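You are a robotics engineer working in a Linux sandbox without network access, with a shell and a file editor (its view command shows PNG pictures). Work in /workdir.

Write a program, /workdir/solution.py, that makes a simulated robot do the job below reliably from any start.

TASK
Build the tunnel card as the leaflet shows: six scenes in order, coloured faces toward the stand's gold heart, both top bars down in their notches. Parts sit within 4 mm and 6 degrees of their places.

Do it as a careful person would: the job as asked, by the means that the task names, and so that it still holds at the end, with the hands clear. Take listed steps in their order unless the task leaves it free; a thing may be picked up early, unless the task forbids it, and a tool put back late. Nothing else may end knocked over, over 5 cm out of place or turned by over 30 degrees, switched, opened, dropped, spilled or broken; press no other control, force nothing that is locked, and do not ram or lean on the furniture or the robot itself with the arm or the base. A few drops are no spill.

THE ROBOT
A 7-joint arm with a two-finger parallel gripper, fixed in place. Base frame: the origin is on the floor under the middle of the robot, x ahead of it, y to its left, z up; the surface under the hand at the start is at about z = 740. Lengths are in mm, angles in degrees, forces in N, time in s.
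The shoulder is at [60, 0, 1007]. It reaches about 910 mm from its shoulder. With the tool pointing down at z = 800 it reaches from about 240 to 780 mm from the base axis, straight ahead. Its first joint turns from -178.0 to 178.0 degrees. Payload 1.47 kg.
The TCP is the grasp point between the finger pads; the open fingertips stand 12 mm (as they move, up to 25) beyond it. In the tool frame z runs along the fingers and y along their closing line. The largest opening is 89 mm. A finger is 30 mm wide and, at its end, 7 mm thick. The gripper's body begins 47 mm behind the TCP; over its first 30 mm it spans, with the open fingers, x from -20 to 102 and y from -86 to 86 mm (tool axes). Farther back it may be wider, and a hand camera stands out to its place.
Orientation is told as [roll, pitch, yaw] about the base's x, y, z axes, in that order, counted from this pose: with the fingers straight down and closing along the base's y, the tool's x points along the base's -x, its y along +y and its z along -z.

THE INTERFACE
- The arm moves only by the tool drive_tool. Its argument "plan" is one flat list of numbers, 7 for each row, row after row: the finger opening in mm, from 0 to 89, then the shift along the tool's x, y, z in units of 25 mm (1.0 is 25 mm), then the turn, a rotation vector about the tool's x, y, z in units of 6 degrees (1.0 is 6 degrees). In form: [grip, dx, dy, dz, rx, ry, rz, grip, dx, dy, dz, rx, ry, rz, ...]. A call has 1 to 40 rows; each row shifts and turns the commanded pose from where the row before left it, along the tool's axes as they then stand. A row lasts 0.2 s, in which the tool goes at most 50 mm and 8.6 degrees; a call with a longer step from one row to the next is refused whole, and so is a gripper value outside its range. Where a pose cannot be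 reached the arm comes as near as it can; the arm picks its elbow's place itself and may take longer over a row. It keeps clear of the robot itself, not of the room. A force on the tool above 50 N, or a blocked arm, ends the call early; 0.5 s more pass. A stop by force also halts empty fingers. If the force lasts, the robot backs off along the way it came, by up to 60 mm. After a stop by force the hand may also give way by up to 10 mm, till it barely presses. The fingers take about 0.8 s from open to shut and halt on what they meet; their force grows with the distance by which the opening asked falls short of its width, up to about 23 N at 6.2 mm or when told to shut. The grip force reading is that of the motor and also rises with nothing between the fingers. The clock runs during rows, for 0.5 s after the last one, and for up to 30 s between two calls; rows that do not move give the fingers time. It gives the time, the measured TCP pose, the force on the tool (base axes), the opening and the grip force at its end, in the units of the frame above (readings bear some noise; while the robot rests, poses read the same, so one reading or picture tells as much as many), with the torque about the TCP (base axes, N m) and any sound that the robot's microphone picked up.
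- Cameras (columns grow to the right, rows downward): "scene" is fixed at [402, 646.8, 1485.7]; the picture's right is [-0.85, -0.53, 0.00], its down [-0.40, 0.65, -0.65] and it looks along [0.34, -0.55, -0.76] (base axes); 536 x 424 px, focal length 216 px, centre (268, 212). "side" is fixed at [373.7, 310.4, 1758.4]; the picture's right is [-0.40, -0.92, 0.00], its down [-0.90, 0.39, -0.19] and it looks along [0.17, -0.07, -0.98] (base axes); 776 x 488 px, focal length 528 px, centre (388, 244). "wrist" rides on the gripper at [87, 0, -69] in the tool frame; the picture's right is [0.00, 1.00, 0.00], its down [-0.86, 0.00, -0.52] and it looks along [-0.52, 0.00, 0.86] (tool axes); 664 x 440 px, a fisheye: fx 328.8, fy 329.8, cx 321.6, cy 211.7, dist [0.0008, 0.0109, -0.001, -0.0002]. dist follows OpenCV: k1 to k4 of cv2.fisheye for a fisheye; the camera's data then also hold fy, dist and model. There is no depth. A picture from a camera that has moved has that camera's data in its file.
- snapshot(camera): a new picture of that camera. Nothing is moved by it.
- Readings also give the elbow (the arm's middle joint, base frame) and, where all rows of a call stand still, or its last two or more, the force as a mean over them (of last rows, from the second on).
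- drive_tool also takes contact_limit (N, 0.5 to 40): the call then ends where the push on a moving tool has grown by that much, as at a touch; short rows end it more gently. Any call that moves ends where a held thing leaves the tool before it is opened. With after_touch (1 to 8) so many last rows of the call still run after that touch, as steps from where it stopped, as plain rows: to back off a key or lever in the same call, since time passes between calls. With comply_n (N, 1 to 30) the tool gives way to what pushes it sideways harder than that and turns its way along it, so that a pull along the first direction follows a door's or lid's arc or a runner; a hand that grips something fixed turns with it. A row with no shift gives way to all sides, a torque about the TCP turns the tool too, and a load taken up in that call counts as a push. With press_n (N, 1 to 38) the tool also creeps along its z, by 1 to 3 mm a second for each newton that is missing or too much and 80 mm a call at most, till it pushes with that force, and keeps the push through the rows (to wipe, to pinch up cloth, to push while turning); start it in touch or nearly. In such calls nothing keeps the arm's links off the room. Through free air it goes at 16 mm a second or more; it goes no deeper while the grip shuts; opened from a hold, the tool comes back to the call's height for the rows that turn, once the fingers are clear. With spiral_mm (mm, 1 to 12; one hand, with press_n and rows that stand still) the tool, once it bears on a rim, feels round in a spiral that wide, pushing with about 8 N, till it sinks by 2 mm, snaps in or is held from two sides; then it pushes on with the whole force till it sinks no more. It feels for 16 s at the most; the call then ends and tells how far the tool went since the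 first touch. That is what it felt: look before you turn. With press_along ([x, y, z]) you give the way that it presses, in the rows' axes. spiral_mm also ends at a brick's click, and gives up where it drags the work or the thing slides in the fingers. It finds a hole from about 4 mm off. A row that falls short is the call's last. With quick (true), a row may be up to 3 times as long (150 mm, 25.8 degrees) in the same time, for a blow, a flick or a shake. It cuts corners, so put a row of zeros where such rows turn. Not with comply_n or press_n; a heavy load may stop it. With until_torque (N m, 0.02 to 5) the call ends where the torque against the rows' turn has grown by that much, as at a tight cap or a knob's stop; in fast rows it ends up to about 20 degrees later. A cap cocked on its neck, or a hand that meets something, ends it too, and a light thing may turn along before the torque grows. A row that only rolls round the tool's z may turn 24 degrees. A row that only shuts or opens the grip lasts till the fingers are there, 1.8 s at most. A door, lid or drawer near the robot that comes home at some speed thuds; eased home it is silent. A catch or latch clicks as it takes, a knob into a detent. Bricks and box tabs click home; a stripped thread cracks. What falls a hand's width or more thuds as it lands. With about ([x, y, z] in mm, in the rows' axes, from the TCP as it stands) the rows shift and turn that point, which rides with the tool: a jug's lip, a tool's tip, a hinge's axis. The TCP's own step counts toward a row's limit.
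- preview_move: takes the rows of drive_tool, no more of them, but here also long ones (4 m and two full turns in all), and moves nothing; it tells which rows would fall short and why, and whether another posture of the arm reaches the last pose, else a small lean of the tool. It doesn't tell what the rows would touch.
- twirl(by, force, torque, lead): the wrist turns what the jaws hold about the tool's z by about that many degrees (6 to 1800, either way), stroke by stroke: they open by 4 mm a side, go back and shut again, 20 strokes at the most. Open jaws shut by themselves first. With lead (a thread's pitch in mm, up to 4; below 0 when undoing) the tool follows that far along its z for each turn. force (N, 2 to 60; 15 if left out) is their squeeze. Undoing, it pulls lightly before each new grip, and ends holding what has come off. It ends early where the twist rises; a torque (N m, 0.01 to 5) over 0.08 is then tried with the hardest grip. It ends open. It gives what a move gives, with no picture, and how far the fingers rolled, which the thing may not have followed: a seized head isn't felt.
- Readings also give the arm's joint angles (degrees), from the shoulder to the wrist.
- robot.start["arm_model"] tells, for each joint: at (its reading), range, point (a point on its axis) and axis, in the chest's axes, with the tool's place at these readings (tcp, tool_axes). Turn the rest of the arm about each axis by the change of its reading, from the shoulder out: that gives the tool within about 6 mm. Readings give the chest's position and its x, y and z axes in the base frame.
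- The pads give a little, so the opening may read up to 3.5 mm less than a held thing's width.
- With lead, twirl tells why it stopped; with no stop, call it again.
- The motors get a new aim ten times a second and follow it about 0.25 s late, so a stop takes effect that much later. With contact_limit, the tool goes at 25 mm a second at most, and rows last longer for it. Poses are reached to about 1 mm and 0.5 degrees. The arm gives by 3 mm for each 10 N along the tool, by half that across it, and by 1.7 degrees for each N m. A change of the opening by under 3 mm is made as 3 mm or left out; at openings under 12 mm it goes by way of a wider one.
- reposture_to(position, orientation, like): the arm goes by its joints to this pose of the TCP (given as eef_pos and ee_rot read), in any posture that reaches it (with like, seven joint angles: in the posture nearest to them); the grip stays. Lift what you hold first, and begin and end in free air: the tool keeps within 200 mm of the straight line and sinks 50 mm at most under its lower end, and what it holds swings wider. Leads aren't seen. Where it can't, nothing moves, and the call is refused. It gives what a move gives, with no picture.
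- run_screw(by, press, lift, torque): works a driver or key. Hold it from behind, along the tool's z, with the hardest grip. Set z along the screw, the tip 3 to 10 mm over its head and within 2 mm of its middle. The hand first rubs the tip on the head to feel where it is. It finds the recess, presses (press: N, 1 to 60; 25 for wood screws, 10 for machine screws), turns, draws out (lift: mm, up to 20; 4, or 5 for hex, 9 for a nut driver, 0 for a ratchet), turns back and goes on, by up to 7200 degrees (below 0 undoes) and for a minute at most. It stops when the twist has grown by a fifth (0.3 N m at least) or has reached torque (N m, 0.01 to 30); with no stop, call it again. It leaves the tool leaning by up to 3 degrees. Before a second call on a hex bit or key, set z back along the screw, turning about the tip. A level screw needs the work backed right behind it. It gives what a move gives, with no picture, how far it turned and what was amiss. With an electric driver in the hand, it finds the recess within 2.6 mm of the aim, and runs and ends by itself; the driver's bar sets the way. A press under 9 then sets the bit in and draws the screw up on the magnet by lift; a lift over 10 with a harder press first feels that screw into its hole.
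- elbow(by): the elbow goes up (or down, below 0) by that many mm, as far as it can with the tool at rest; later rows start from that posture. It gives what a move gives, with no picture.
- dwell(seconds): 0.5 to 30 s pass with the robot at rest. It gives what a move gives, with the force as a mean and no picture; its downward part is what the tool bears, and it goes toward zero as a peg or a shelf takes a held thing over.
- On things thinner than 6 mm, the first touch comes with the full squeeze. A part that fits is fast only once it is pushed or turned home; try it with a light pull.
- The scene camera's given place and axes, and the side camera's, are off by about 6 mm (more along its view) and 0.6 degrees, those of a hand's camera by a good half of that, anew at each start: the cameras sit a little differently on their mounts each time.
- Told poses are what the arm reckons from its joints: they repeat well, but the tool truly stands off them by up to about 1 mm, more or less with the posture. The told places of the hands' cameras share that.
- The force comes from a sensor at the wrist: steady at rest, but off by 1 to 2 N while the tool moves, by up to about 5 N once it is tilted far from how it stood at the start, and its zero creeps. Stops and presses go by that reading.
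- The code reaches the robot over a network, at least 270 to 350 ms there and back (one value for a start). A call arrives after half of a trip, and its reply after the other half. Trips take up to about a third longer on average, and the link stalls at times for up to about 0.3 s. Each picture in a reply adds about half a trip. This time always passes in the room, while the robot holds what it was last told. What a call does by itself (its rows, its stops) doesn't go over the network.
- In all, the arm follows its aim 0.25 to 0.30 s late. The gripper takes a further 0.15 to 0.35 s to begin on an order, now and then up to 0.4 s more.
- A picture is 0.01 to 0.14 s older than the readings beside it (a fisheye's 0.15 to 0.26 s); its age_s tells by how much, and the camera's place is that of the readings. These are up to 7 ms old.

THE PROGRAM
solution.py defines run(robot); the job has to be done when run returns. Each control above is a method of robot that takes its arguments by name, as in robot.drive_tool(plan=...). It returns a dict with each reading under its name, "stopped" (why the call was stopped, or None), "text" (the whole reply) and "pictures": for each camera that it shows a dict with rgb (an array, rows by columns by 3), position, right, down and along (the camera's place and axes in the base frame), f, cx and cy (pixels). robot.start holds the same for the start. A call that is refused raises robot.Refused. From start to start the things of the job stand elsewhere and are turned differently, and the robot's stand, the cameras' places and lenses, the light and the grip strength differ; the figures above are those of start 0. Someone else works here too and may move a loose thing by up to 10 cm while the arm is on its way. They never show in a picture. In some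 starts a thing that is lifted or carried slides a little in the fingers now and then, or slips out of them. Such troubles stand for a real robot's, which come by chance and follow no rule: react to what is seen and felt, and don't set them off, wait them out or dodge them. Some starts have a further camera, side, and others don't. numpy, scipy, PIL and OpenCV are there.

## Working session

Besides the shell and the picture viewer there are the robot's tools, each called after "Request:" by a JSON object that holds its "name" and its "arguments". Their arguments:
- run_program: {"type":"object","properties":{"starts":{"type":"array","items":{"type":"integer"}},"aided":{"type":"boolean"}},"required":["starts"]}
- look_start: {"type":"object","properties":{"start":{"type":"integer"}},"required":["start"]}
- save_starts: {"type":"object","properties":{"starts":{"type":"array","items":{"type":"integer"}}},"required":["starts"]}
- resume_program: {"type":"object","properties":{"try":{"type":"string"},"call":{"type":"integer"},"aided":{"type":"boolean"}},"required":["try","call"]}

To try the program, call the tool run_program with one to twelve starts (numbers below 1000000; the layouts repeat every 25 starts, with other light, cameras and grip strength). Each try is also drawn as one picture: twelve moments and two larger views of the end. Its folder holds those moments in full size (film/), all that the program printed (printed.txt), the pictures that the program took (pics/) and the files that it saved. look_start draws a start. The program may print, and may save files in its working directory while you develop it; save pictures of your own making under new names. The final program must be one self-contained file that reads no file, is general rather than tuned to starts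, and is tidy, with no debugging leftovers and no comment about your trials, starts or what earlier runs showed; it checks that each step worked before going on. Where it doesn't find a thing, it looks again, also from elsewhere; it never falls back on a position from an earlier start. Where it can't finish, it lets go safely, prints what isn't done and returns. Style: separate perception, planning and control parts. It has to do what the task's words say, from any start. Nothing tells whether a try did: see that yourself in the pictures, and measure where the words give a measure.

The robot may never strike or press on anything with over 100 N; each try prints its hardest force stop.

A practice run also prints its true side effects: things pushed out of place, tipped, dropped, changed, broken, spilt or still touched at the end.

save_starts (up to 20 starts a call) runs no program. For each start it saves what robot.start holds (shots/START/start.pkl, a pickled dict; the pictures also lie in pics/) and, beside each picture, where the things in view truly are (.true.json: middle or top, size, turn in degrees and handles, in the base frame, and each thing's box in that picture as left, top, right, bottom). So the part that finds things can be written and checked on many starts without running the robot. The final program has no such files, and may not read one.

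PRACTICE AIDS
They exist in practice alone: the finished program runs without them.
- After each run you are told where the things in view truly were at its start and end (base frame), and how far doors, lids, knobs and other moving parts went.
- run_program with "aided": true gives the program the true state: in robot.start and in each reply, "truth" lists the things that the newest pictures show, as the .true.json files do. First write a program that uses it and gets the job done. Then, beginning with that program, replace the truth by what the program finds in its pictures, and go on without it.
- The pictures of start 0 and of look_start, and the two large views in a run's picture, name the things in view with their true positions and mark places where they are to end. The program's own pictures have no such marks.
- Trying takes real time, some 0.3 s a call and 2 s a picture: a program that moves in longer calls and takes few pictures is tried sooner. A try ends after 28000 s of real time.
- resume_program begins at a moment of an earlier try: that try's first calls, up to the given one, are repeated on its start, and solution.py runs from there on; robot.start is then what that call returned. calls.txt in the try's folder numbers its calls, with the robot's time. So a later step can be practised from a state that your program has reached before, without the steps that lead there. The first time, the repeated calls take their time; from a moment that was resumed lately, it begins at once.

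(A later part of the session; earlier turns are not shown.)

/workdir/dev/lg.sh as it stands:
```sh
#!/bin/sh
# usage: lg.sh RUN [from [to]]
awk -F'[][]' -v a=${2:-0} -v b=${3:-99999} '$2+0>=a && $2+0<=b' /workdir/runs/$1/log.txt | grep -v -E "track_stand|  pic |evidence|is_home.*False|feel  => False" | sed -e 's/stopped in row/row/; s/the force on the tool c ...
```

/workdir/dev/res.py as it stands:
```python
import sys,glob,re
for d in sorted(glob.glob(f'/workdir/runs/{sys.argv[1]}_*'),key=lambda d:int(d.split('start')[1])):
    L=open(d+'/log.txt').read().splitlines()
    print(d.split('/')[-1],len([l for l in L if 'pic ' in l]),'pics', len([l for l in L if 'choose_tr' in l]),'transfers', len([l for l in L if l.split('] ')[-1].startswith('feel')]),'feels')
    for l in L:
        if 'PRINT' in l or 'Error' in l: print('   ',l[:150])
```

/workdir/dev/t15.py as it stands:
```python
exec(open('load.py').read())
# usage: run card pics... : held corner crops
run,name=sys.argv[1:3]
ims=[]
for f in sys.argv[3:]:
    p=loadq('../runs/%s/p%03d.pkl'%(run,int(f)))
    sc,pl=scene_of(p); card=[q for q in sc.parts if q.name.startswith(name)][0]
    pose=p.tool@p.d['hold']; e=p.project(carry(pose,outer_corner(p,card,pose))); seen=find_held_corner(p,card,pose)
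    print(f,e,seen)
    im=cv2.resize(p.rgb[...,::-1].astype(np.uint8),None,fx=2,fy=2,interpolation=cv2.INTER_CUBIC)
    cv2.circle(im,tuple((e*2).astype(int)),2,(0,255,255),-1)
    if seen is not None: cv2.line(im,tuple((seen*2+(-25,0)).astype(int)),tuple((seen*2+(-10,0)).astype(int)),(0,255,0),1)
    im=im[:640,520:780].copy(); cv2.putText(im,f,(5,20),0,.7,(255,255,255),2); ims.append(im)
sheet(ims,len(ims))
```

View /workdir/pics/a.png

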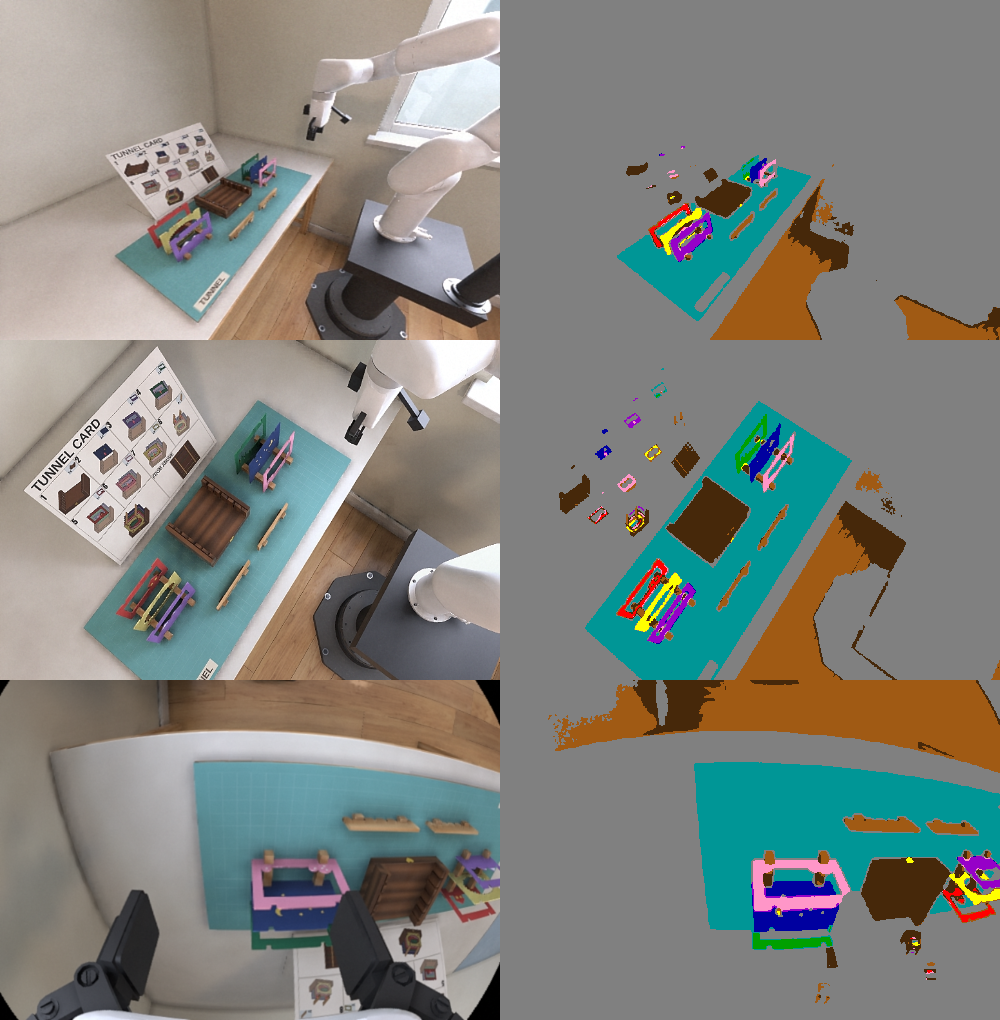

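```bash
cd /workdir && dev/lg.sh 024_start111 120 1400 | grep -v find_roughly | head -64
```

```text
[ 131.2] pic-less reposture [ 63. 10. -25. 110. -14. 44. -42.] -> [ 41. 10. -1. 110. -20. 45. -38.] (0.15410118257531663, 0.20000544377001628)
[ 134.8] fit_standing sky card [p14,p15] => Fit([587. 340.2 823.5 69.3 -68.6 -69.6] hits 133 miss 8 doubt 1.03) 
[ 134.8] is_home sky card => True 
[ 141.0] fit_standing mountain card [p16] => Fit([463.6 565.3 801.3 67.7 -67.9 -70.3] hits 96 miss 3 doubt 0.45) 
[ 141.0] choose_transfer mountain card => T(depth 30 open 20 scoop 0 at [-1.3 47.5] pick [461.8 566.6 848.8 89.9 -0. -15. ] -> hover 44 [566.1 339.9 823.2 69.2 -69.4 -69.4]) 
[ 170.2] held_pose p18 => [[461.6 565.1 938.6 69.5 -69.3 -69.3],0.8] 
[ 174.5] stop [ 517.5 444.2 1006.8 90.1 -0.1 -15.2] row 6: the held thing left the tool[-0.2, 0.3, 0.1] w 0.0
[ 176.5] PRINT mountain card: it slipped out of the fingers
[ 178.7] pic-less reposture [ 23. 26. 22. 82. 2. 64. -48.] -> [ 39. 24. 2. 81. 12. 65. -54.] (0.316227766016784, 0.12147515821436372)
[ 225.3] pic-less reposture [ 44. 38. 29. 56. -32. 91. -84.] -> [ 59. 36. 1. 57. -16. 87. -91.] (0.44696732932440536, 0.08795079879063607)
[ 230.0] fit_anyhow mountain card [p22,p23,p24,p25] => Fit([505.9 502.9 816.2 74.6 -56.6 -80.8] hits 336 miss 7 doubt 0.20) (2.4s)
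[ 230.0] choose_transfer mountain card => T(depth 34 open 20 scoop 0 at [ 0. 43.3] pick [510.9 493. 858. 91.4 6.6 -13.3] -> hover 44 [566. 340.3 823.2 69.3 -69.2 -69.2]) 
[ 256.8] held_pose p27 => [[506.7 502.3 961.9 74.8 -56.6 -80.8],0.7] 
[ 263.7] held_pose p28 => [[565.4 340.3 959. 68.9 -69.7 -69. ],0.5] 
[ 269.1] stop [565.8 339.6 927.5 90.2 0.1 -0.5] row 18: touch [0.5, 0.0, -0.4] w 3.5
[ 269.1] PRINT mountain card: the hand was held up on its way
[ 282.2] stop [507.8 114.4 882.9 90.2 0.1 -0.4] row 5: touch [0.0, -0.2, 0.7] w 3.5
[ 282.2] feel => True 
[ 286.8] stop [506.5 115. 882.9 89.7 -0. -0.2] row 5: touch [0.4, 0.4, -0.2] w 3.5
[ 286.8] feel => True 
[ 291.2] stop [508.4 114.6 883. 90.3 0. -0.2] row 5: touch [0.2, -0.6, 0.7] w 3.5
[ 291.2] feel => True 
[ 298.4] stop [505.4 114.9 882.9 89.8 -0.1 -0.2] row 5: touch [0.0, -0.6, 1.2] w 3.5
[ 298.4] feel => True 
[ 307.8] stop [509.9 115.1 873.8 89.7 -0. -0.1] row 9: touch [0.3, -0.2, -0.3] w 3.5
[ 307.8] feel => True 
[ 314.3] stop [507.9 114.2 879.5 90.2 0. -0.3] row 7: touch [0.0, -0.1, 1.4] w 3.5
[ 314.3] feel => True 
[ 317.4] stop [507.5 114.7 879.4 90.2 0. -0.2] row 4: touch [-0.3, -0.9, 1.4] w 3.5
[ 317.4] feel => True 
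[ 328.3] fit_standing mountain card [p29] => Fit([524.5 117.6 826.5 44.2 -42.1 -81.1] hits 79 miss 47 doubt 0.50) 
[ 333.4] fit_standing mountain card [p29,p30] => Fit([526.3 116.9 810.8 46.4 -45. -80. ] hits 205 miss 6 doubt 0.33) 
[ 333.4] choose_transfer mountain card => T(depth 22 open 22 scoop 30 at [ 0. 55.3] pick [548.1 117.3 860.1 91.5 1.2 -0.1] -> hover 40 [507.1 115.3 801.2 69.3 -69.3 -69.3]) (2.3s)
[ 346.8] stop [549.1 117.8 888. 91.4 0.7 0. ] row 5: touch [-0.8, -0.8, 1.6] w 21.3
[ 346.8] feel => True 
[ 348.1] PRINT mountain card: the fingers met something before they were round it
[ 398.9] pic-less reposture [ 8. -6. 24. 112. -13. 73. -88.] -> [ 26. -5. 7. 112. -15. 74. -86.] (0.2616265072527801, 0.24825854459004087)
[ 402.4] fit_anyhow mountain card [p34,p35,p36,p37] => Fit([526.4 116.8 810.7 46.3 -45.3 -80. ] hits 273 miss 0 doubt 0.38) (3.1s)
[ 402.4] choose_transfer mountain card => T(depth 22 open 22 scoop 30 at [ 0. 55.3] pick [548. 117.3 860.1 -88.7 1.1 0. ] -> hover 40 [507.1 115.3 801.2 69.3 -69.3 -69.3]) (3.0s)
[ 423.3] stop [549.7 116.6 886.7 -88.9 0.7 -0.2] row 5: touch [0.9, -0.7, 1.7] w 21.6
[ 423.3] feel => True 
[ 424.6] PRINT mountain card: the fingers met something before they were round it
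[ 441.9] pic-less reposture [ 38. 35. 42. 59. -36. 88. -100.] -> [ 60. 30. 2. 61. -14. 83. -109.] (0.6272534854172307, 0.22794652177920066)
[ 484.4] fit_anyhow mountain card [p41,p42,p43,p44] => Fit([526.2 116.9 810.8 46.2 -45.3 -79.9] hits 270 miss 0 doubt 0.37) (2.9s)
[ 484.4] choose_transfer mountain card => T(depth 9 open 20 scoop 0 at [ 0. 68.3] pick [561.4 118. 869.3 91.3 31.1 0.9] -> hover 40 [507.1 115.3 801.2 69.3 -69.3 -69.3]) (3.0s)
[ 513.6] PRINT mountain card: the fingers did not get hold of it
[ 564.8] pic-less reposture [ 3. -6. 29. 112. -13. 73. -88.] -> [ 31. -5. 3. 112. -15. 74. -86.] (0.5101722434385331, 0.05211823149644837)
[ 568.2] fit_anyhow mountain card [p48,p49,p50,p51] => Fit([527.4 117.1 810.9 46.6 -45.9 -80.2] hits 270 miss 0 doubt 0.37) (2.7s)
[ 568.2] choose_transfer mountain card => T(depth 9 open 20 scoop 0 at [ 0. 68.3] pick [562. 117.8 869.8 -89. 30.5 0.6] -> hover 40 [507.1 115.3 801.2 69.3 -69.3 -69.3]) (2.6s)
[ 600.9] PRINT mountain card: the fingers did not get hold of it
[ 618.1] pic-less reposture [ 41. 33. 35. 60. -32. 86. -101.] -> [ 61. 30. 1. 62. -14. 82. -110.] (0.1992117801783171, 0.21046944257968678)
[ 660.5] fit_anyhow mountain card [p55,p56,p57,p58] => Fit([528.4 116.8 811.5 47.8 -47. -80. ] hits 375 miss 10 doubt 0.19) (2.5s)
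[ 660.5] choose_transfer mountain card => T(depth 22 open 22 scoop 30 at [ 0.7 55.2] pick [548.3 116.7 861.5 83.3 -1.6 -13.1] -> hover 40 [507.1 115.3 801.2 69.3 -69.3 -69.3]) (2.6s)
[ 679.3] stop [548.9 111.6 881.8 83.3 -2. -13.2] row 6: touch [0.4, -0.6, 0.9] w 22.4
[ 679.3] feel => True 
[ 680.8] PRINT mountain card: the fingers met something before they were round it
[ 731.9] pic-less reposture [ 4. -6. 28. 112. -13. 73. -88.] -> [ 32. -5. 2. 112. -15. 74. -86.] (0.40460426555352064, 0.154095943592496)
[ 735.4] fit_anyhow mountain card [p62,p63,p64,p65] => Fit([528.3 116.9 811.5 47.7 -47. -80. ] hits 383 miss 10 doubt 0.19) (2.3s)
[ 735.4] choose_transfer mountain card => T(depth 22 open 22 scoop 30 at [-0.7 55.2] pick [548.2 117.4 861.5 98.2 -2. 12.9] -> hover 40 [507.1 115.3 801.2 69.3 -69.3 -69.3]) (2.3s)
[ 749.4] stop [548.6 122.4 887.3 98.3 -2.4 13. ] row 5: touch [1.5, -1.2, 1.5] w 22.4
[ 749.4] feel => True 
[ 750.7] PRINT mountain card: the fingers met something before they were round it
[ 801.7] pic-less reposture [ 4. -6. 28. 113. -12. 73. -88.] -> [ 29. -6. 4. 112. -15. 73. -86.] (0.5860923061290774, 0.18294858865681624)
[ 805.5] fit_anyhow mountain card [p69,p70,p71,p72] => Fit([528.3 117.1 811.5 47.8 -47.1 -79.9] hits 369 miss 11 doubt 0.19) (2.9s)
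```

```bash
cd /workdir && python dev/res.py 024 | grep -v PRINT; dev/lg.sh 024_start102 | grep -v -E "reposture|held_pose" | cut -c1-170 | sed -n '1,12p'; dev/lg.sh 024_start102 | grep -E "anyhow|stop|search" | cut -c1-170; cat runs/024_*/elbow.txt | awk '{if($9<m)m=$9; if($8<x)x=$8} END{print "elbow min y",m,"min x",x}'; grep -h held_pose runs/024_*/log.txt | sed 's/.*\],//; s/\].*//' | sort -n | awk '{a[NR]=$1} END{for(i=1;i<=20;i++) printf "%s ", a[int(NR*i/20)]; print NR}'
```

```text
024_start100 67 pics 10 transfers 20 feels
024_start101 67 pics 11 transfers 20 feels
024_start102 72 pics 10 transfers 23 feels
024_start103 65 pics 10 transfers 18 feels
024_start104 61 pics 8 transfers 16 feels
024_start105 61 pics 8 transfers 16 feels
024_start106 64 pics 9 transfers 18 feels
024_start107 61 pics 8 transfers 16 feels
024_start108 61 pics 8 transfers 16 feels
024_start109 64 pics 10 transfers 18 feels
024_start110 12 pics 0 transfers 0 feels
024_start111 152 pics 12 transfers 27 feels
[ 26.6] search_stand [p1,p2,p3] => Fit([624.5 290.8 749. -0. 0. -0.3] hits 327 miss 8 doubt 0.16) (2.6s)
[ 64.8] calibrate [p1,p2,p3,p4,p5,p6] => [-0.2 2.1 5.7 -0.3 0.4 0. ] 
[ 77.5] fit_standing sky card [p9] => Fit([608.3 65. 801.1 67.7 -67.9 -70.4] hits 113 miss 3 doubt 0.47) 
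[ 77.5] choose_transfer sky card => T(depth 34 open 20 scoop 0 at [-2.4 43.6] pick [606.5 67.3 844.8 89.8 -0.1 -15. ] -> hover 44 [686.7 289.5 823.2 69.2 -69.4 -69.4]) 
[ 142.8] fit_standing sky card [p14,p15] => Fit([686.3 291.1 823.5 69.3 -69.3 -69.5] hits 148 miss 5 doubt 0.92) 
[ 142.8] is_home sky card => True 
[ 148.8] fit_standing mountain card [p16] => Fit([563.5 514.9 801.3 67.6 -68.1 -70.4] hits 121 miss 2 doubt 0.45) 
[ 148.8] choose_transfer mountain card => T(depth 30 open 20 scoop 0 at [-1.3 47.5] pick [561.6 516.3 848.8 89.7 -0.1 -14.9] -> hover 44 [664.9 290.4 823.2 69.2 -69.4 -69
[ 195.4] stop [665.1 291.1 871. 89.8 -0.2 -14.9] row 26: touch [0.0, 0.1, 1.0] w 2.0
[ 195.4] feel => True 
[ 211.3] fit_standing mountain card [p21,p22] => Fit([664.4 290.5 823.8 68.8 -69.5 -69.6] hits 142 miss 3 doubt 0.92) 
[ 211.3] is_home mountain card => True 
[ 26.6] search_stand [p1,p2,p3] => Fit([624.5 290.8 749. -0. 0. -0.3] hits 327 miss 8 doubt 0.16) (2.6s)
[ 195.4] stop [665.1 291.1 871. 89.8 -0.2 -14.9] row 26: touch [0.0, 0.1, 1.0] w 2.0
[ 267.9] stop [643.2 290.2 866.7 89.6 -0. -0.3] row 26: touch [0.2, 0.1, 0.8] w 1.7
[ 337.1] stop [621.7 271.9 906.3 89.8 -0. -37. ] row 13: touch [-0.5, -2.1, 1.1] w 2.0
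[ 349.8] stop [620.9 273.1 905.4 90.1 -0.3 -37.2] row 14: touch [-0.6, 2.0, 1.1] w 2.0
[ 359.8] stop [621.3 273.9 905.5 89.7 0.1 -37. ] row 13: touch [0.0, -3.3, 1.5] w 2.0
[ 371.3] stop [618.6 274.7 906. 89.9 -0.4 -37.7] row 15: touch [0.5, -0.4, 1.0] w 2.0
[ 388.6] search_stand [p39] => Fit([632. 290.7 748.7 -0. 0. -0.3] hits 168 miss 29 doubt 0.14) 
[ 429.9] stop [620.9 276.2 867.8 90. 0.1 -0.1] row 26: touch [0.4, 0.0, 0.8] w 1.7
[ 499.5] stop [599.5 290.5 867.4 89.8 0. 0.2] row 26: touch [-0.2, -0.3, 0.8] w 1.7
[ 568.4] stop [577. 278.5 901.6 90. -0.3 -30.4] row 18: touch [0.2, -0.4, 0.1] w 2.0
[ 626.0] stop [577.2 291.4 866.7 89.6 -0.2 0.3] row 26: touch [0.0, -0.2, 0.6] w 1.7
elbow min y -152.0 min x -89.2
0.0 0.1 0.2 0.2 0.3 0.4 0.4 0.5 0.5 0.6 0.7 0.8 0.8 0.9 1.0 1.2 1.4 1.9 2.6 20.3 193
```

```bash
cd /workdir && dev/lg.sh 024_start102 275 640 | grep -v -E "reposture|feel" | cut -c1-170; for s in 104 107 108; do grep -h held_pose runs/024_start$s/log.txt | sed 's/.*\],//; s/\].*//' | tr '\n' ' '; echo; done; cd dev; python t15.py 024_start102 cottage 31 32 33 34 35 36
```

```text
[ 284.2] fit_standing forest card [p28,p29] => Fit([642.8 290.5 823.1 68.1 -70. -69.5] hits 147 miss 6 doubt 0.99) 
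[ 284.2] is_home forest card => True 
[ 290.1] fit_standing cottage card [p30] => Fit([653.6 515.1 801.4 67.5 -67.8 -70.4] hits 120 miss 5 doubt 0.45) 
[ 290.1] choose_transfer cottage card => T(depth 22 open 20 scoop 0 at [16.1 54.8] pick [651.6 499.1 856.3 89.8 -0.1 -36.9] -> hover 44 [621.1 290.3 823.2 69.2 -69.5 -69.
[ 316.4] held_pose p32 => [[651.6 514.5 942.8 69.1 -69.3 -69.2],1.0] 
[ 323.3] held_pose p33 => [[620.6 290.4 956.4 69.3 -69.4 -69.4],1.7] 
[ 330.2] held_pose p34 => [[619.7 290.2 866.3 69.2 -69.5 -69.3],0.5] 
[ 337.1] stop [621.7 271.9 906.3 89.8 -0. -37. ] row 13: touch [-0.5, -2.1, 1.1] w 2.0
[ 341.6] held_pose p35 => [[619.9 291.3 865.7 69.4 -69.3 -69.6],3.2] 
[ 349.8] stop [620.9 273.1 905.4 90.1 -0.3 -37.2] row 14: touch [-0.6, 2.0, 1.1] w 2.0
[ 354.2] held_pose p36 => [[620.4 288.5 867.9 69. -69.4 -69.2],0.4] 
[ 359.8] stop [621.3 273.9 905.5 89.7 0.1 -37. ] row 13: touch [0.0, -3.3, 1.5] w 2.0
[ 364.1] held_pose p37 => [[619.9 291.6 864. 69. -69.2 -69.4],4.5] 
[ 371.3] stop [618.6 274.7 906. 89.9 -0.4 -37.7] row 15: touch [0.5, -0.4, 1.0] w 2.0
[ 388.6] search_stand [p39] => Fit([632. 290.7 748.7 -0. 0. -0.3] hits 168 miss 29 doubt 0.14) 
[ 388.6] fit_standing cottage card [p38,p39] => Fit([619.7 296.7 835.8 61.1 -75.2 -61.2] hits 178 miss 9 doubt 0.30) 
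[ 388.6] choose_transfer cottage card => T(depth 34 open 13 scoop 0 at [14.4 43.3] pick [620.3 290.9 881.1 89.2 0.2 11.2] -> hover 44 [621.6 290.4 823.2 69.1 -69.6 -69.6]
[ 429.9] stop [620.9 276.2 867.8 90. 0.1 -0.1] row 26: touch [0.4, 0.0, 0.8] w 1.7
[ 446.0] fit_standing cottage card [p42,p43] => Fit([619.8 290.9 824.6 69.1 -69.5 -69.4] hits 146 miss 4 doubt 0.92) 
[ 446.0] is_home cottage card => True 
[ 452.0] fit_standing garden card [p44] => Fit([563.6 65.1 801.5 67.3 -67.8 -70.6] hits 121 miss 3 doubt 0.45) 
[ 452.0] choose_transfer garden card => T(depth 34 open 20 scoop 0 at [ 0. 43.3] pick [561.4 65.2 844.9 89.7 0. 0.1] -> hover 44 [599.1 291.1 823.2 69.1 -69.5 -69.5]) 
[ 477.7] held_pose p46 => [[561.1 65.6 941.6 69. -69.5 -69.5],0.3] 
[ 484.6] held_pose p47 => [[598.7 291.7 957.4 69.5 -69.7 -69.6],1.0] 
[ 491.5] held_pose p48 => [[599.1 290.9 866.6 69. -69.4 -69.7],0.4] 
[ 499.5] stop [599.5 290.5 867.4 89.8 0. 0.2] row 26: touch [-0.2, -0.3, 0.8] w 1.7
[ 515.5] fit_standing garden card [p49,p50] => Fit([598.3 290.7 822.7 68. -69.1 -70. ] hits 153 miss 1 doubt 1.09) 
[ 515.5] is_home garden card => True 
[ 521.5] fit_standing window card [p51] => Fit([605.2 515.2 801.5 70.6 -71.2 -68.5] hits 125 miss 1 doubt 0.46) 
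[ 521.5] choose_transfer window card => T(depth 26 open 20 scoop 0 at [13.8 51.5] pick [607.1 501.5 853. 89.6 -0.2 -29.9] -> hover 44 [576.7 291.2 823.2 69.1 -69.5 -69.5]
[ 548.4] held_pose p53 => [[607.2 515.4 943.2 68.9 -69.8 -69.7],0.4] 
[ 555.5] held_pose p54 => [[576.4 289.1 945.7 68.7 -69.8 -68.8],20.3] 
[ 561.9] held_pose p55 => [[577. 290.6 868.2 69.5 -69.6 -69.2],1.9] 
[ 568.4] stop [577. 278.5 901.6 90. -0.3 -30.4] row 18: touch [0.2, -0.4, 0.1] w 2.0
[ 585.7] fit_standing window card [p56,p57] => Fit([576.4 289.9 837.3 58.7 -75.4 -60.4] hits 176 miss 6 doubt 0.31) 
[ 585.7] choose_transfer window card => T(depth 34 open 13 scoop 0 at [ 0. 43.3] pick [576.3 299.8 879.4 89.1 0.2 13.2] -> hover 44 [577. 291.1 823.2 69.1 -69.6 -69.6]) 
[ 626.0] stop [577.2 291.4 866.7 89.6 -0.2 0.3] row 26: touch [0.0, -0.2, 0.6] w 1.7
1.4 0.8 1.6 0.6 0.4 0.7 0.8 1.0 0.9 1.0 0.4 0.9 0.9 1.4 0.4 1.5 2.6 0.4 
1.3 0.8 0.2 1.4 0.8 0.3 0.4 0.7 0.5 1.3 0.8 0.1 0.4 0.2 0.3 0.3 0.7 0.3 
0.5 1.0 0.2 0.6 2.2 0.1 1.3 0.5 0.3 0.9 1.3 1.1 0.7 0.5 0.3 0.6 0.1 0.1 
31 [321.36  65.61] [321.    65.51]
32 [321.04  66.08] [321.    67.02]
33 [322.33  65.51] [321.    67.14]
34 [321.41  67.61] [321.  67.]
35 [321.63  67.2 ] [320.5   70.27]
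36 [321.81  70.7 ] [320.5   70.23]
```

View /workdir/pics/a.png

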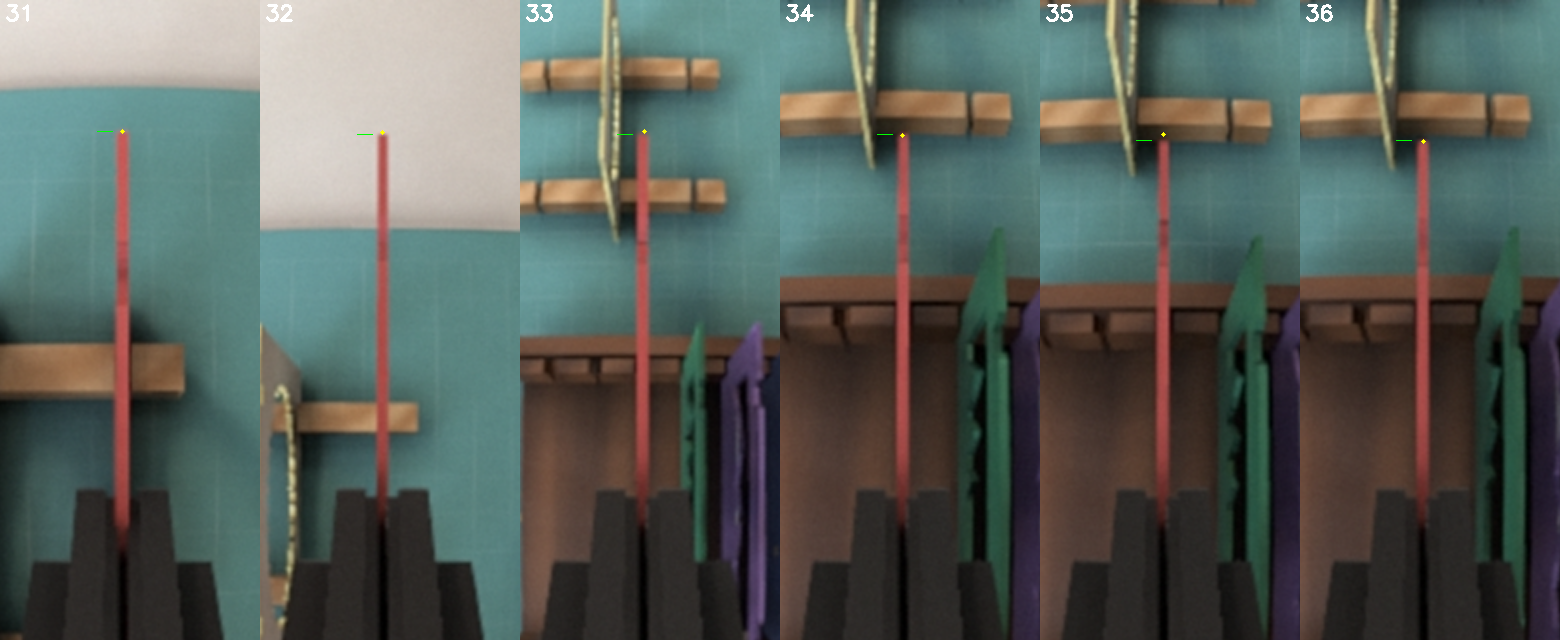

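```bash
cd /workdir; ls; wc -l src/*; cat mk.sh; cat src/1_geometry.py src/2_kit.py
```

```text
dev
mk.sh
pics
runs
shots
solution.py
src
start0
summ.py
  153 src/1_geometry.py
  175 src/2_kit.py
  476 src/3_perception.py
  348 src/4_planning.py
  525 src/5_control.py
 1677 total
#!/bin/sh
# usage: mk.sh [extra dev files]; without arguments the plain program
cd /workdir; cat src/[0-9]_*.py "$@" > solution.py; python -m py_compile solution.py && wc -l solution.py; rm -rf __pycache__
"""Builds the tunnel card: six scenes into the stand's grooves, then two bars into their notches.

The file has five parts: geometry, the kit, perception, planning and control.
Lengths are in mm, angles in degrees, and a pose is a 4 x 4 matrix.
"""
import heapq
from collections import namedtuple
from contextlib import suppress
from functools import partial
from itertools import islice, product, takewhile

import cv2
import numpy as np
from numpy.linalg import inv, norm
from scipy.optimize import least_squares, linear_sum_assignment
from scipy.spatial.transform import Rotation

# ======================================================================================
# Geometry
# ======================================================================================

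X, Y, Z = np.eye(3)


def frame(position=(0, 0, 0), axes=np.eye(3)):
    pose = np.eye(4)
    pose[:3, :3], pose[:3, 3] = axes, position
    return pose


def shift(x=0.0, y=0.0, z=0.0):
    return frame((x, y, z))


def turn(x=0.0, y=0.0, z=0.0):
    """The turn by a rotation vector."""
    return frame(axes=Rotation.from_rotvec((x, y, z), degrees=True).as_matrix())


def motion(six):
    """The pose made of a shift and a rotation vector."""
    return shift(*six[:3]) @ turn(*six[3:])


def rotation_vector(axes):
    return Rotation.from_matrix(axes).as_rotvec(degrees=True)


def difference(a, b):
    """Distance and angle between two poses."""
    return norm(a[:3, 3] - b[:3, 3]), norm(rotation_vector(a[:3, :3].T @ b[:3, :3]))


def carry(pose, points):
    return np.asarray(points, float) @ pose[:3, :3].T + pose[:3, 3]


def unit(vectors):
    return vectors / (norm(vectors, axis=-1, keepdims=True) + 1e-12)


def angle_between(a, b):
    return np.degrees(np.arccos(np.clip(unit(a) @ unit(b), -1, 1)))


def bearing(vector):
    return np.degrees(np.arctan2(vector[1], vector[0]))


def raised(pose, height):
    return shift(z=height) @ pose


def halfway(a, b):
    return shift(*(b - a)[:3, 3] / 2) @ a @ turn(*rotation_vector(a[:3, :3].T @ b[:3, :3]) / 2)


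def interpolate(start, goal, step, angle):
    """Evenly spaced poses after start, up to and including goal."""
    way = goal[:3, 3] - start[:3, 3]
    spin = rotation_vector(start[:3, :3].T @ goal[:3, :3])
    count = int(max(1, np.ceil(norm(way) / step), np.ceil(norm(spin) / angle)))
    return [shift(*way * part) @ start @ turn(*spin * part) for part in np.arange(1, count + 1) / count]


class Boxes:
    """A shape made of oriented boxes."""

    def __init__(self, centre, axes, half):
        self.centre, self.axes, self.half = centre, axes, half

    @classmethod
    def spanning(cls, *spans):
        """From rows of (x0, x1, y0, y1, z0, z1)."""
        ends = np.array(spans, float).reshape(-1, 3, 2)
        return cls(ends.mean(2), np.tile(np.eye(3), (len(ends), 1, 1)), np.ptp(ends, axis=2) / 2)

    @classmethod
    def joined(cls, shapes):
        shapes = list(shapes) or [cls.spanning()]
        return cls(*(np.concatenate([getattr(shape, name) for shape in shapes])
                     for name in ("centre", "axes", "half")))

    def __add__(self, other):
        return Boxes.joined([self, other])

    def placed(self, pose):
        return Boxes(carry(pose, self.centre), pose[:3, :3] @ self.axes, self.half)

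    def heights(self):
        """Lowest and highest z."""
        extent = (np.abs(self.axes[:, 2]) * self.half).sum(1)
        return (self.centre[:, 2] - extent).min(), (self.centre[:, 2] + extent).max()

    def gap(self, other):
        """Least distance to another shape, by separating axes; negative where they overlap."""
        offset = other.centre[None] - self.centre[:, None]
        rough = np.abs(np.einsum("mnk,nkj->mnj", offset, other.axes)) - other.half
        rough = rough.max(2) - norm(self.half, axis=1)[:, None]
        i, j = np.nonzero(rough < 20)
        if not len(i):
            return 20.0
        mine, theirs = self.axes[i].transpose(0, 2, 1), other.axes[j].transpose(0, 2, 1)
        crossed = np.cross(mine[:, :, None], theirs[:, None]).reshape(-1, 9, 3)
        tests = unit(np.concatenate([mine, theirs, crossed + 1e-6 * mine[:, :1]], axis=1))
        apart = (np.abs(tests @ offset[i, j, :, None]) - np.abs(tests @ self.axes[i]) @ self.half[i, :, None]
                 - np.abs(tests @ other.axes[j]) @ other.half[j, :, None])
        return min(20.0, apart.max(1).min())

    def crossed(self, eye, points, margin=0.0, beyond=False):
        """Which lines of sight to these points (or on beyond them) meet the shape."""
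        met = np.zeros(len(points), bool)
        for centre, axes, half in zip(self.centre, self.axes, self.half + margin):
            origin, ways = (eye - centre) @ axes, (points - eye) @ axes + 1e-9
            near, far = (-half - origin) / ways, (half - origin) / ways
            enters, leaves = np.minimum(near, far).max(1), np.maximum(near, far).min(1)
            met |= (leaves > np.maximum(enters, 0)) & (beyond | (enters < 1))
        return met

    def edge_samples(self, spacing):
        """Points along all edges, and the edges' directions."""
        points, directions = [], []
        for centre, axes, half in zip(self.centre, self.axes, self.half):
            for k, a, b in product(range(3), (-1, 1), (-1, 1)):
                count = min(int((2 * half[k] - 4) // spacing) + 1, 45)
                if count > 0:
                    local = np.tile(np.roll([0, a, b], k) * half, (count, 1))
                    local[:, k] = ((np.arange(count) + 0.5) / count * 2 - 1) * (half[k] - 1)
                    points.append(centre + local @ axes.T)
                    directions.append(np.tile(axes[:, k], (count, 1)))
        return np.vstack(points), np.vstack(directions)


# ======================================================================================
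# The kit and the hand
# ======================================================================================

TABLE_HEIGHT = 740.0
BOARD_THICKNESS = 9.0
BOARD_HALF = np.array([165.0, 380.0])
TABLE_FRONT = -190.0                      # along the board's x, which points away from the robot
RAIL_HEIGHT = 16.0
RACKS = (-225.0, 225.0)                   # along the board's y
RACK_SLOTS = (-10.0, 35.0, 80.0)          # along the board's x
BAR_HOLDERS = ((-85.0, -88.0), (-85.0, 88.0))
BOARD_LABEL = Boxes.spanning((-164, -124, 247, 369, -1, 1))

STAND_FLOOR, STAND_WALL = 22.0, 52.0      # heights; the stand's x points away from its heart
GROOVE_PITCH = 22.0
HEART = np.array([-74.0, 0.0, 13.0])
NOTCH_OFFSET = 45.0
CARD_SIZE, BAR_SIZE = (144.0, 105.0, 2.0), (136.0, 32.0, 6.0)
BAR_ABOVE_CARDS = 13.0
WOOD = ("timber", "walnut")
LEAFLET_ORDER = (("sky", "navy"), ("mountain", "purple"), ("forest", "green"),
                 ("cottage", "red"), ("garden", "pink"), ("window", "yellow"))

# A plate's x runs along its long side, its y to its top edge, its z out of its coloured face.
FACING_FRONT = frame(axes=np.column_stack([-Y, Z, -X]))


class Body:
    """A rigid thing: its shape, the colours it shows and where it is believed to be."""

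    def __init__(self, name, shape, colours, pose=None):
        self.name, self.shape, self.colours, self.pose = name, shape, colours, pose
        self.edges = shape.edge_samples(4.0)

    @property
    def boxes(self):
        return self.shape.placed(self.pose)

    def colours_from(self, eye):
        """The colours it shows to an eye given in its own frame."""
        return self.colours

    def solid_points(self):
        """Points sure to be material."""
        return self.edges[0][::12]


class Plate(Body):
    """A scene card or a top bar, with its seat in the stand's frame."""

    def __init__(self, name, size, colours, seat):
        self.half = np.array(size) / 2
        super().__init__(name, Boxes.spanning(np.outer(self.half, (-1, 1))), colours)
        self.is_card = size == CARD_SIZE
        self.seat = seat
        self.seated = False       # put into its seat, so that it goes along with the stand
        self.verified = False     # and seen there
        if not self.is_card:
            # A bar's notches are flared, so that its lower edge is straight only at the teeth between them.
            x, y, _ = self.edges[0].T
            straight = (y > 0.5 - self.half[1]) | (np.abs(x - GROOVE_PITCH * np.round(x / GROOVE_PITCH)) < 3.5)
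            self.edges = tuple(values[straight] for values in self.edges)

    def colours_from(self, eye):
        return self.colours + (("grey",) if self.is_card and eye[2] < 0 else ())

    def standing(self, place):
        """Its pose upright on a place, facing that place's -x."""
        return place @ shift(z=self.half[1]) @ FACING_FRONT

    def solid_points(self):
        """Points sure to be material: a card's frame, or a bar's back."""
        w, h = self.half[:2]
        rows = (h - 11, h - 17, 4 - h, 14 - h) if self.is_card else (h - 3, h - 11, h - 18)
        points = [(u, v, 0) for u in np.linspace(3 - w, w - 3, 11) for v in rows]
        return np.array(points + [(u, v, 0) for u in (3 - w, w - 3) for v in np.linspace(3 - h, h - 3, 7)])

    def notch_points(self):
        """Points inside its notches."""
        if self.is_card:
            return np.array([(side * NOTCH_OFFSET + u, self.half[1] - v, 0)
                             for side, u, v in product((-1, 1), (-1.5, 0, 1.5), (2, 3.5, 5))])
        return np.array([((k - 2.5) * GROOVE_PITCH, v - self.half[1], 0) for k in range(6) for v in (1.5, 3)])


class Scene:
    """Everything on the table, as far as it is known."""

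    def __init__(self):
        (depth, length), top = BOARD_HALF, -BOARD_THICKNESS
        wood = WOOD + ("grey",)
        self.board = Body("board", Boxes.spanning((-depth, depth, -length, length, top, 0)), ("teal",))
        rails = [(-27.5, 97.5, y + side - 7, y + side + 7, 0, RAIL_HEIGHT) for y in RACKS for side in (-45, 45)]
        holders = [(x + a - 3, x + a + 3, y + b - 8, y + b + 8, 0, 12)
                   for (x, y), a, b in product(BAR_HOLDERS, (-6.3, 6.3), (-44, 44))]
        self.fixtures = Body("racks", Boxes.spanning(*rails, *holders), wood)
        self.stand = Body("stand", Boxes.spanning((-74, 74, -84, 84, 0, STAND_FLOOR),
                                                  (-74, 74, 66, 84, STAND_FLOOR, STAND_WALL),
                                                  (-74, 74, -84, -66, STAND_FLOOR, STAND_WALL)), wood)
        card_top = STAND_FLOOR + CARD_SIZE[1]
        self.cards = [Plate(name + " card", CARD_SIZE, (colour,),
                            shift((2.5 - k) * GROOVE_PITCH, 0, card_top - CARD_SIZE[1] / 2) @ FACING_FRONT)
                      for k, (name, colour) in enumerate(LEAFLET_ORDER)]
        self.bars = [Plate(name + " bar", BAR_SIZE, WOOD,
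                           shift(0, side * NOTCH_OFFSET, card_top + BAR_ABOVE_CARDS - BAR_SIZE[1] / 2)
                           @ turn(z=90) @ FACING_FRONT)
                     for name, side in (("right", -1), ("left", 1))]
        self.parts = self.cards + self.bars
        self.table = Boxes.spanning((TABLE_FRONT, 600, -900, 900, top - 40, top))
        # The hand stays in front of the leaflet, which leans back behind the board, and near the board's ends.
        leaflet = Boxes.spanning((0, 200, -320, 320, 0, 300)).placed(shift(depth + 22, 0, top) @ turn(y=19))
        self.bounds = leaflet + Boxes.spanning((-400, 600, -900, -length - 290, -50, 600),
                                               (-400, 600, length + 290, 900, -50, 600))

    @property
    def level(self):
        """Height of the board's top."""
        return self.board.pose[2, 3]

    def set_board(self, pose):
        self.board.pose = self.fixtures.pose = pose

    def slots(self):
        return [self.cards[0].standing(self.board.pose @ shift(x, y)) for x, y in product(RACK_SLOTS, RACKS)]

    def lay_out(self):
        """Assumes the kit as it comes: the bars in their holders, a card in each slot."""
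        for card, slot in zip(self.cards, self.slots()):
            card.pose = slot
        for bar, holder in zip(self.bars, BAR_HOLDERS):
            bar.pose = bar.standing(self.board.pose @ shift(*holder))

    def set_stand(self, pose):
        """Seated parts go along with the stand."""
        for part in self.parts:
            if part.seated:
                part.pose = pose @ inv(self.stand.pose) @ part.pose
        self.stand.pose = pose

    def things(self, without=()):
        """The boxes of all that stands on the board."""
        return Boxes.joined(body.boxes for body in [self.fixtures, self.stand] + self.parts
                            if body.pose is not None and body not in without)

    def obstacles(self, without=()):
        return self.things(without) + (self.board.shape + self.table + self.bounds).placed(self.board.pose)


TOOL_DOWN = frame(axes=np.diag([-1.0, 1.0, -1.0]))


def fingertip(opening):
    """How far the fingertips stand beyond the TCP: the fingers swing on links of 55 mm."""
    return np.sqrt(55.0 ** 2 - (opening / 2 - 8.2) ** 2) - 29.7


def finger_shape(opening):
    """Pads, ribs and links of both fingers in the tool frame."""
    # Half width; from and to outward of the pad's face; from and to along z from the tip.
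    pieces = ((16, 0, 6.5, -42, 0), (8, 6.5, 13.5, -45, -10), (19, 3, 20, -100, -39),
              (8, 20, 33, -70, -51), (8, 33, 52, -110, -58))
    face, tip = opening / 2, fingertip(opening)
    return Boxes.spanning(*[(-width, width, side * (face + a), side * (face + b), tip + c, tip + d)
                            for width, a, b, c, d in pieces for side in (-1, 1)])


GRIPPER_BODY = Boxes.spanning((-38, 38, -54, 54, -150, -47))
CAMERA_AND_WRIST = Boxes.spanning((38, 104, -26, 26, -110, -47), (-52, 52, -52, 52, -280, -150))


def hand_shape(opening):
    return finger_shape(opening) + GRIPPER_BODY + CAMERA_AND_WRIST
```

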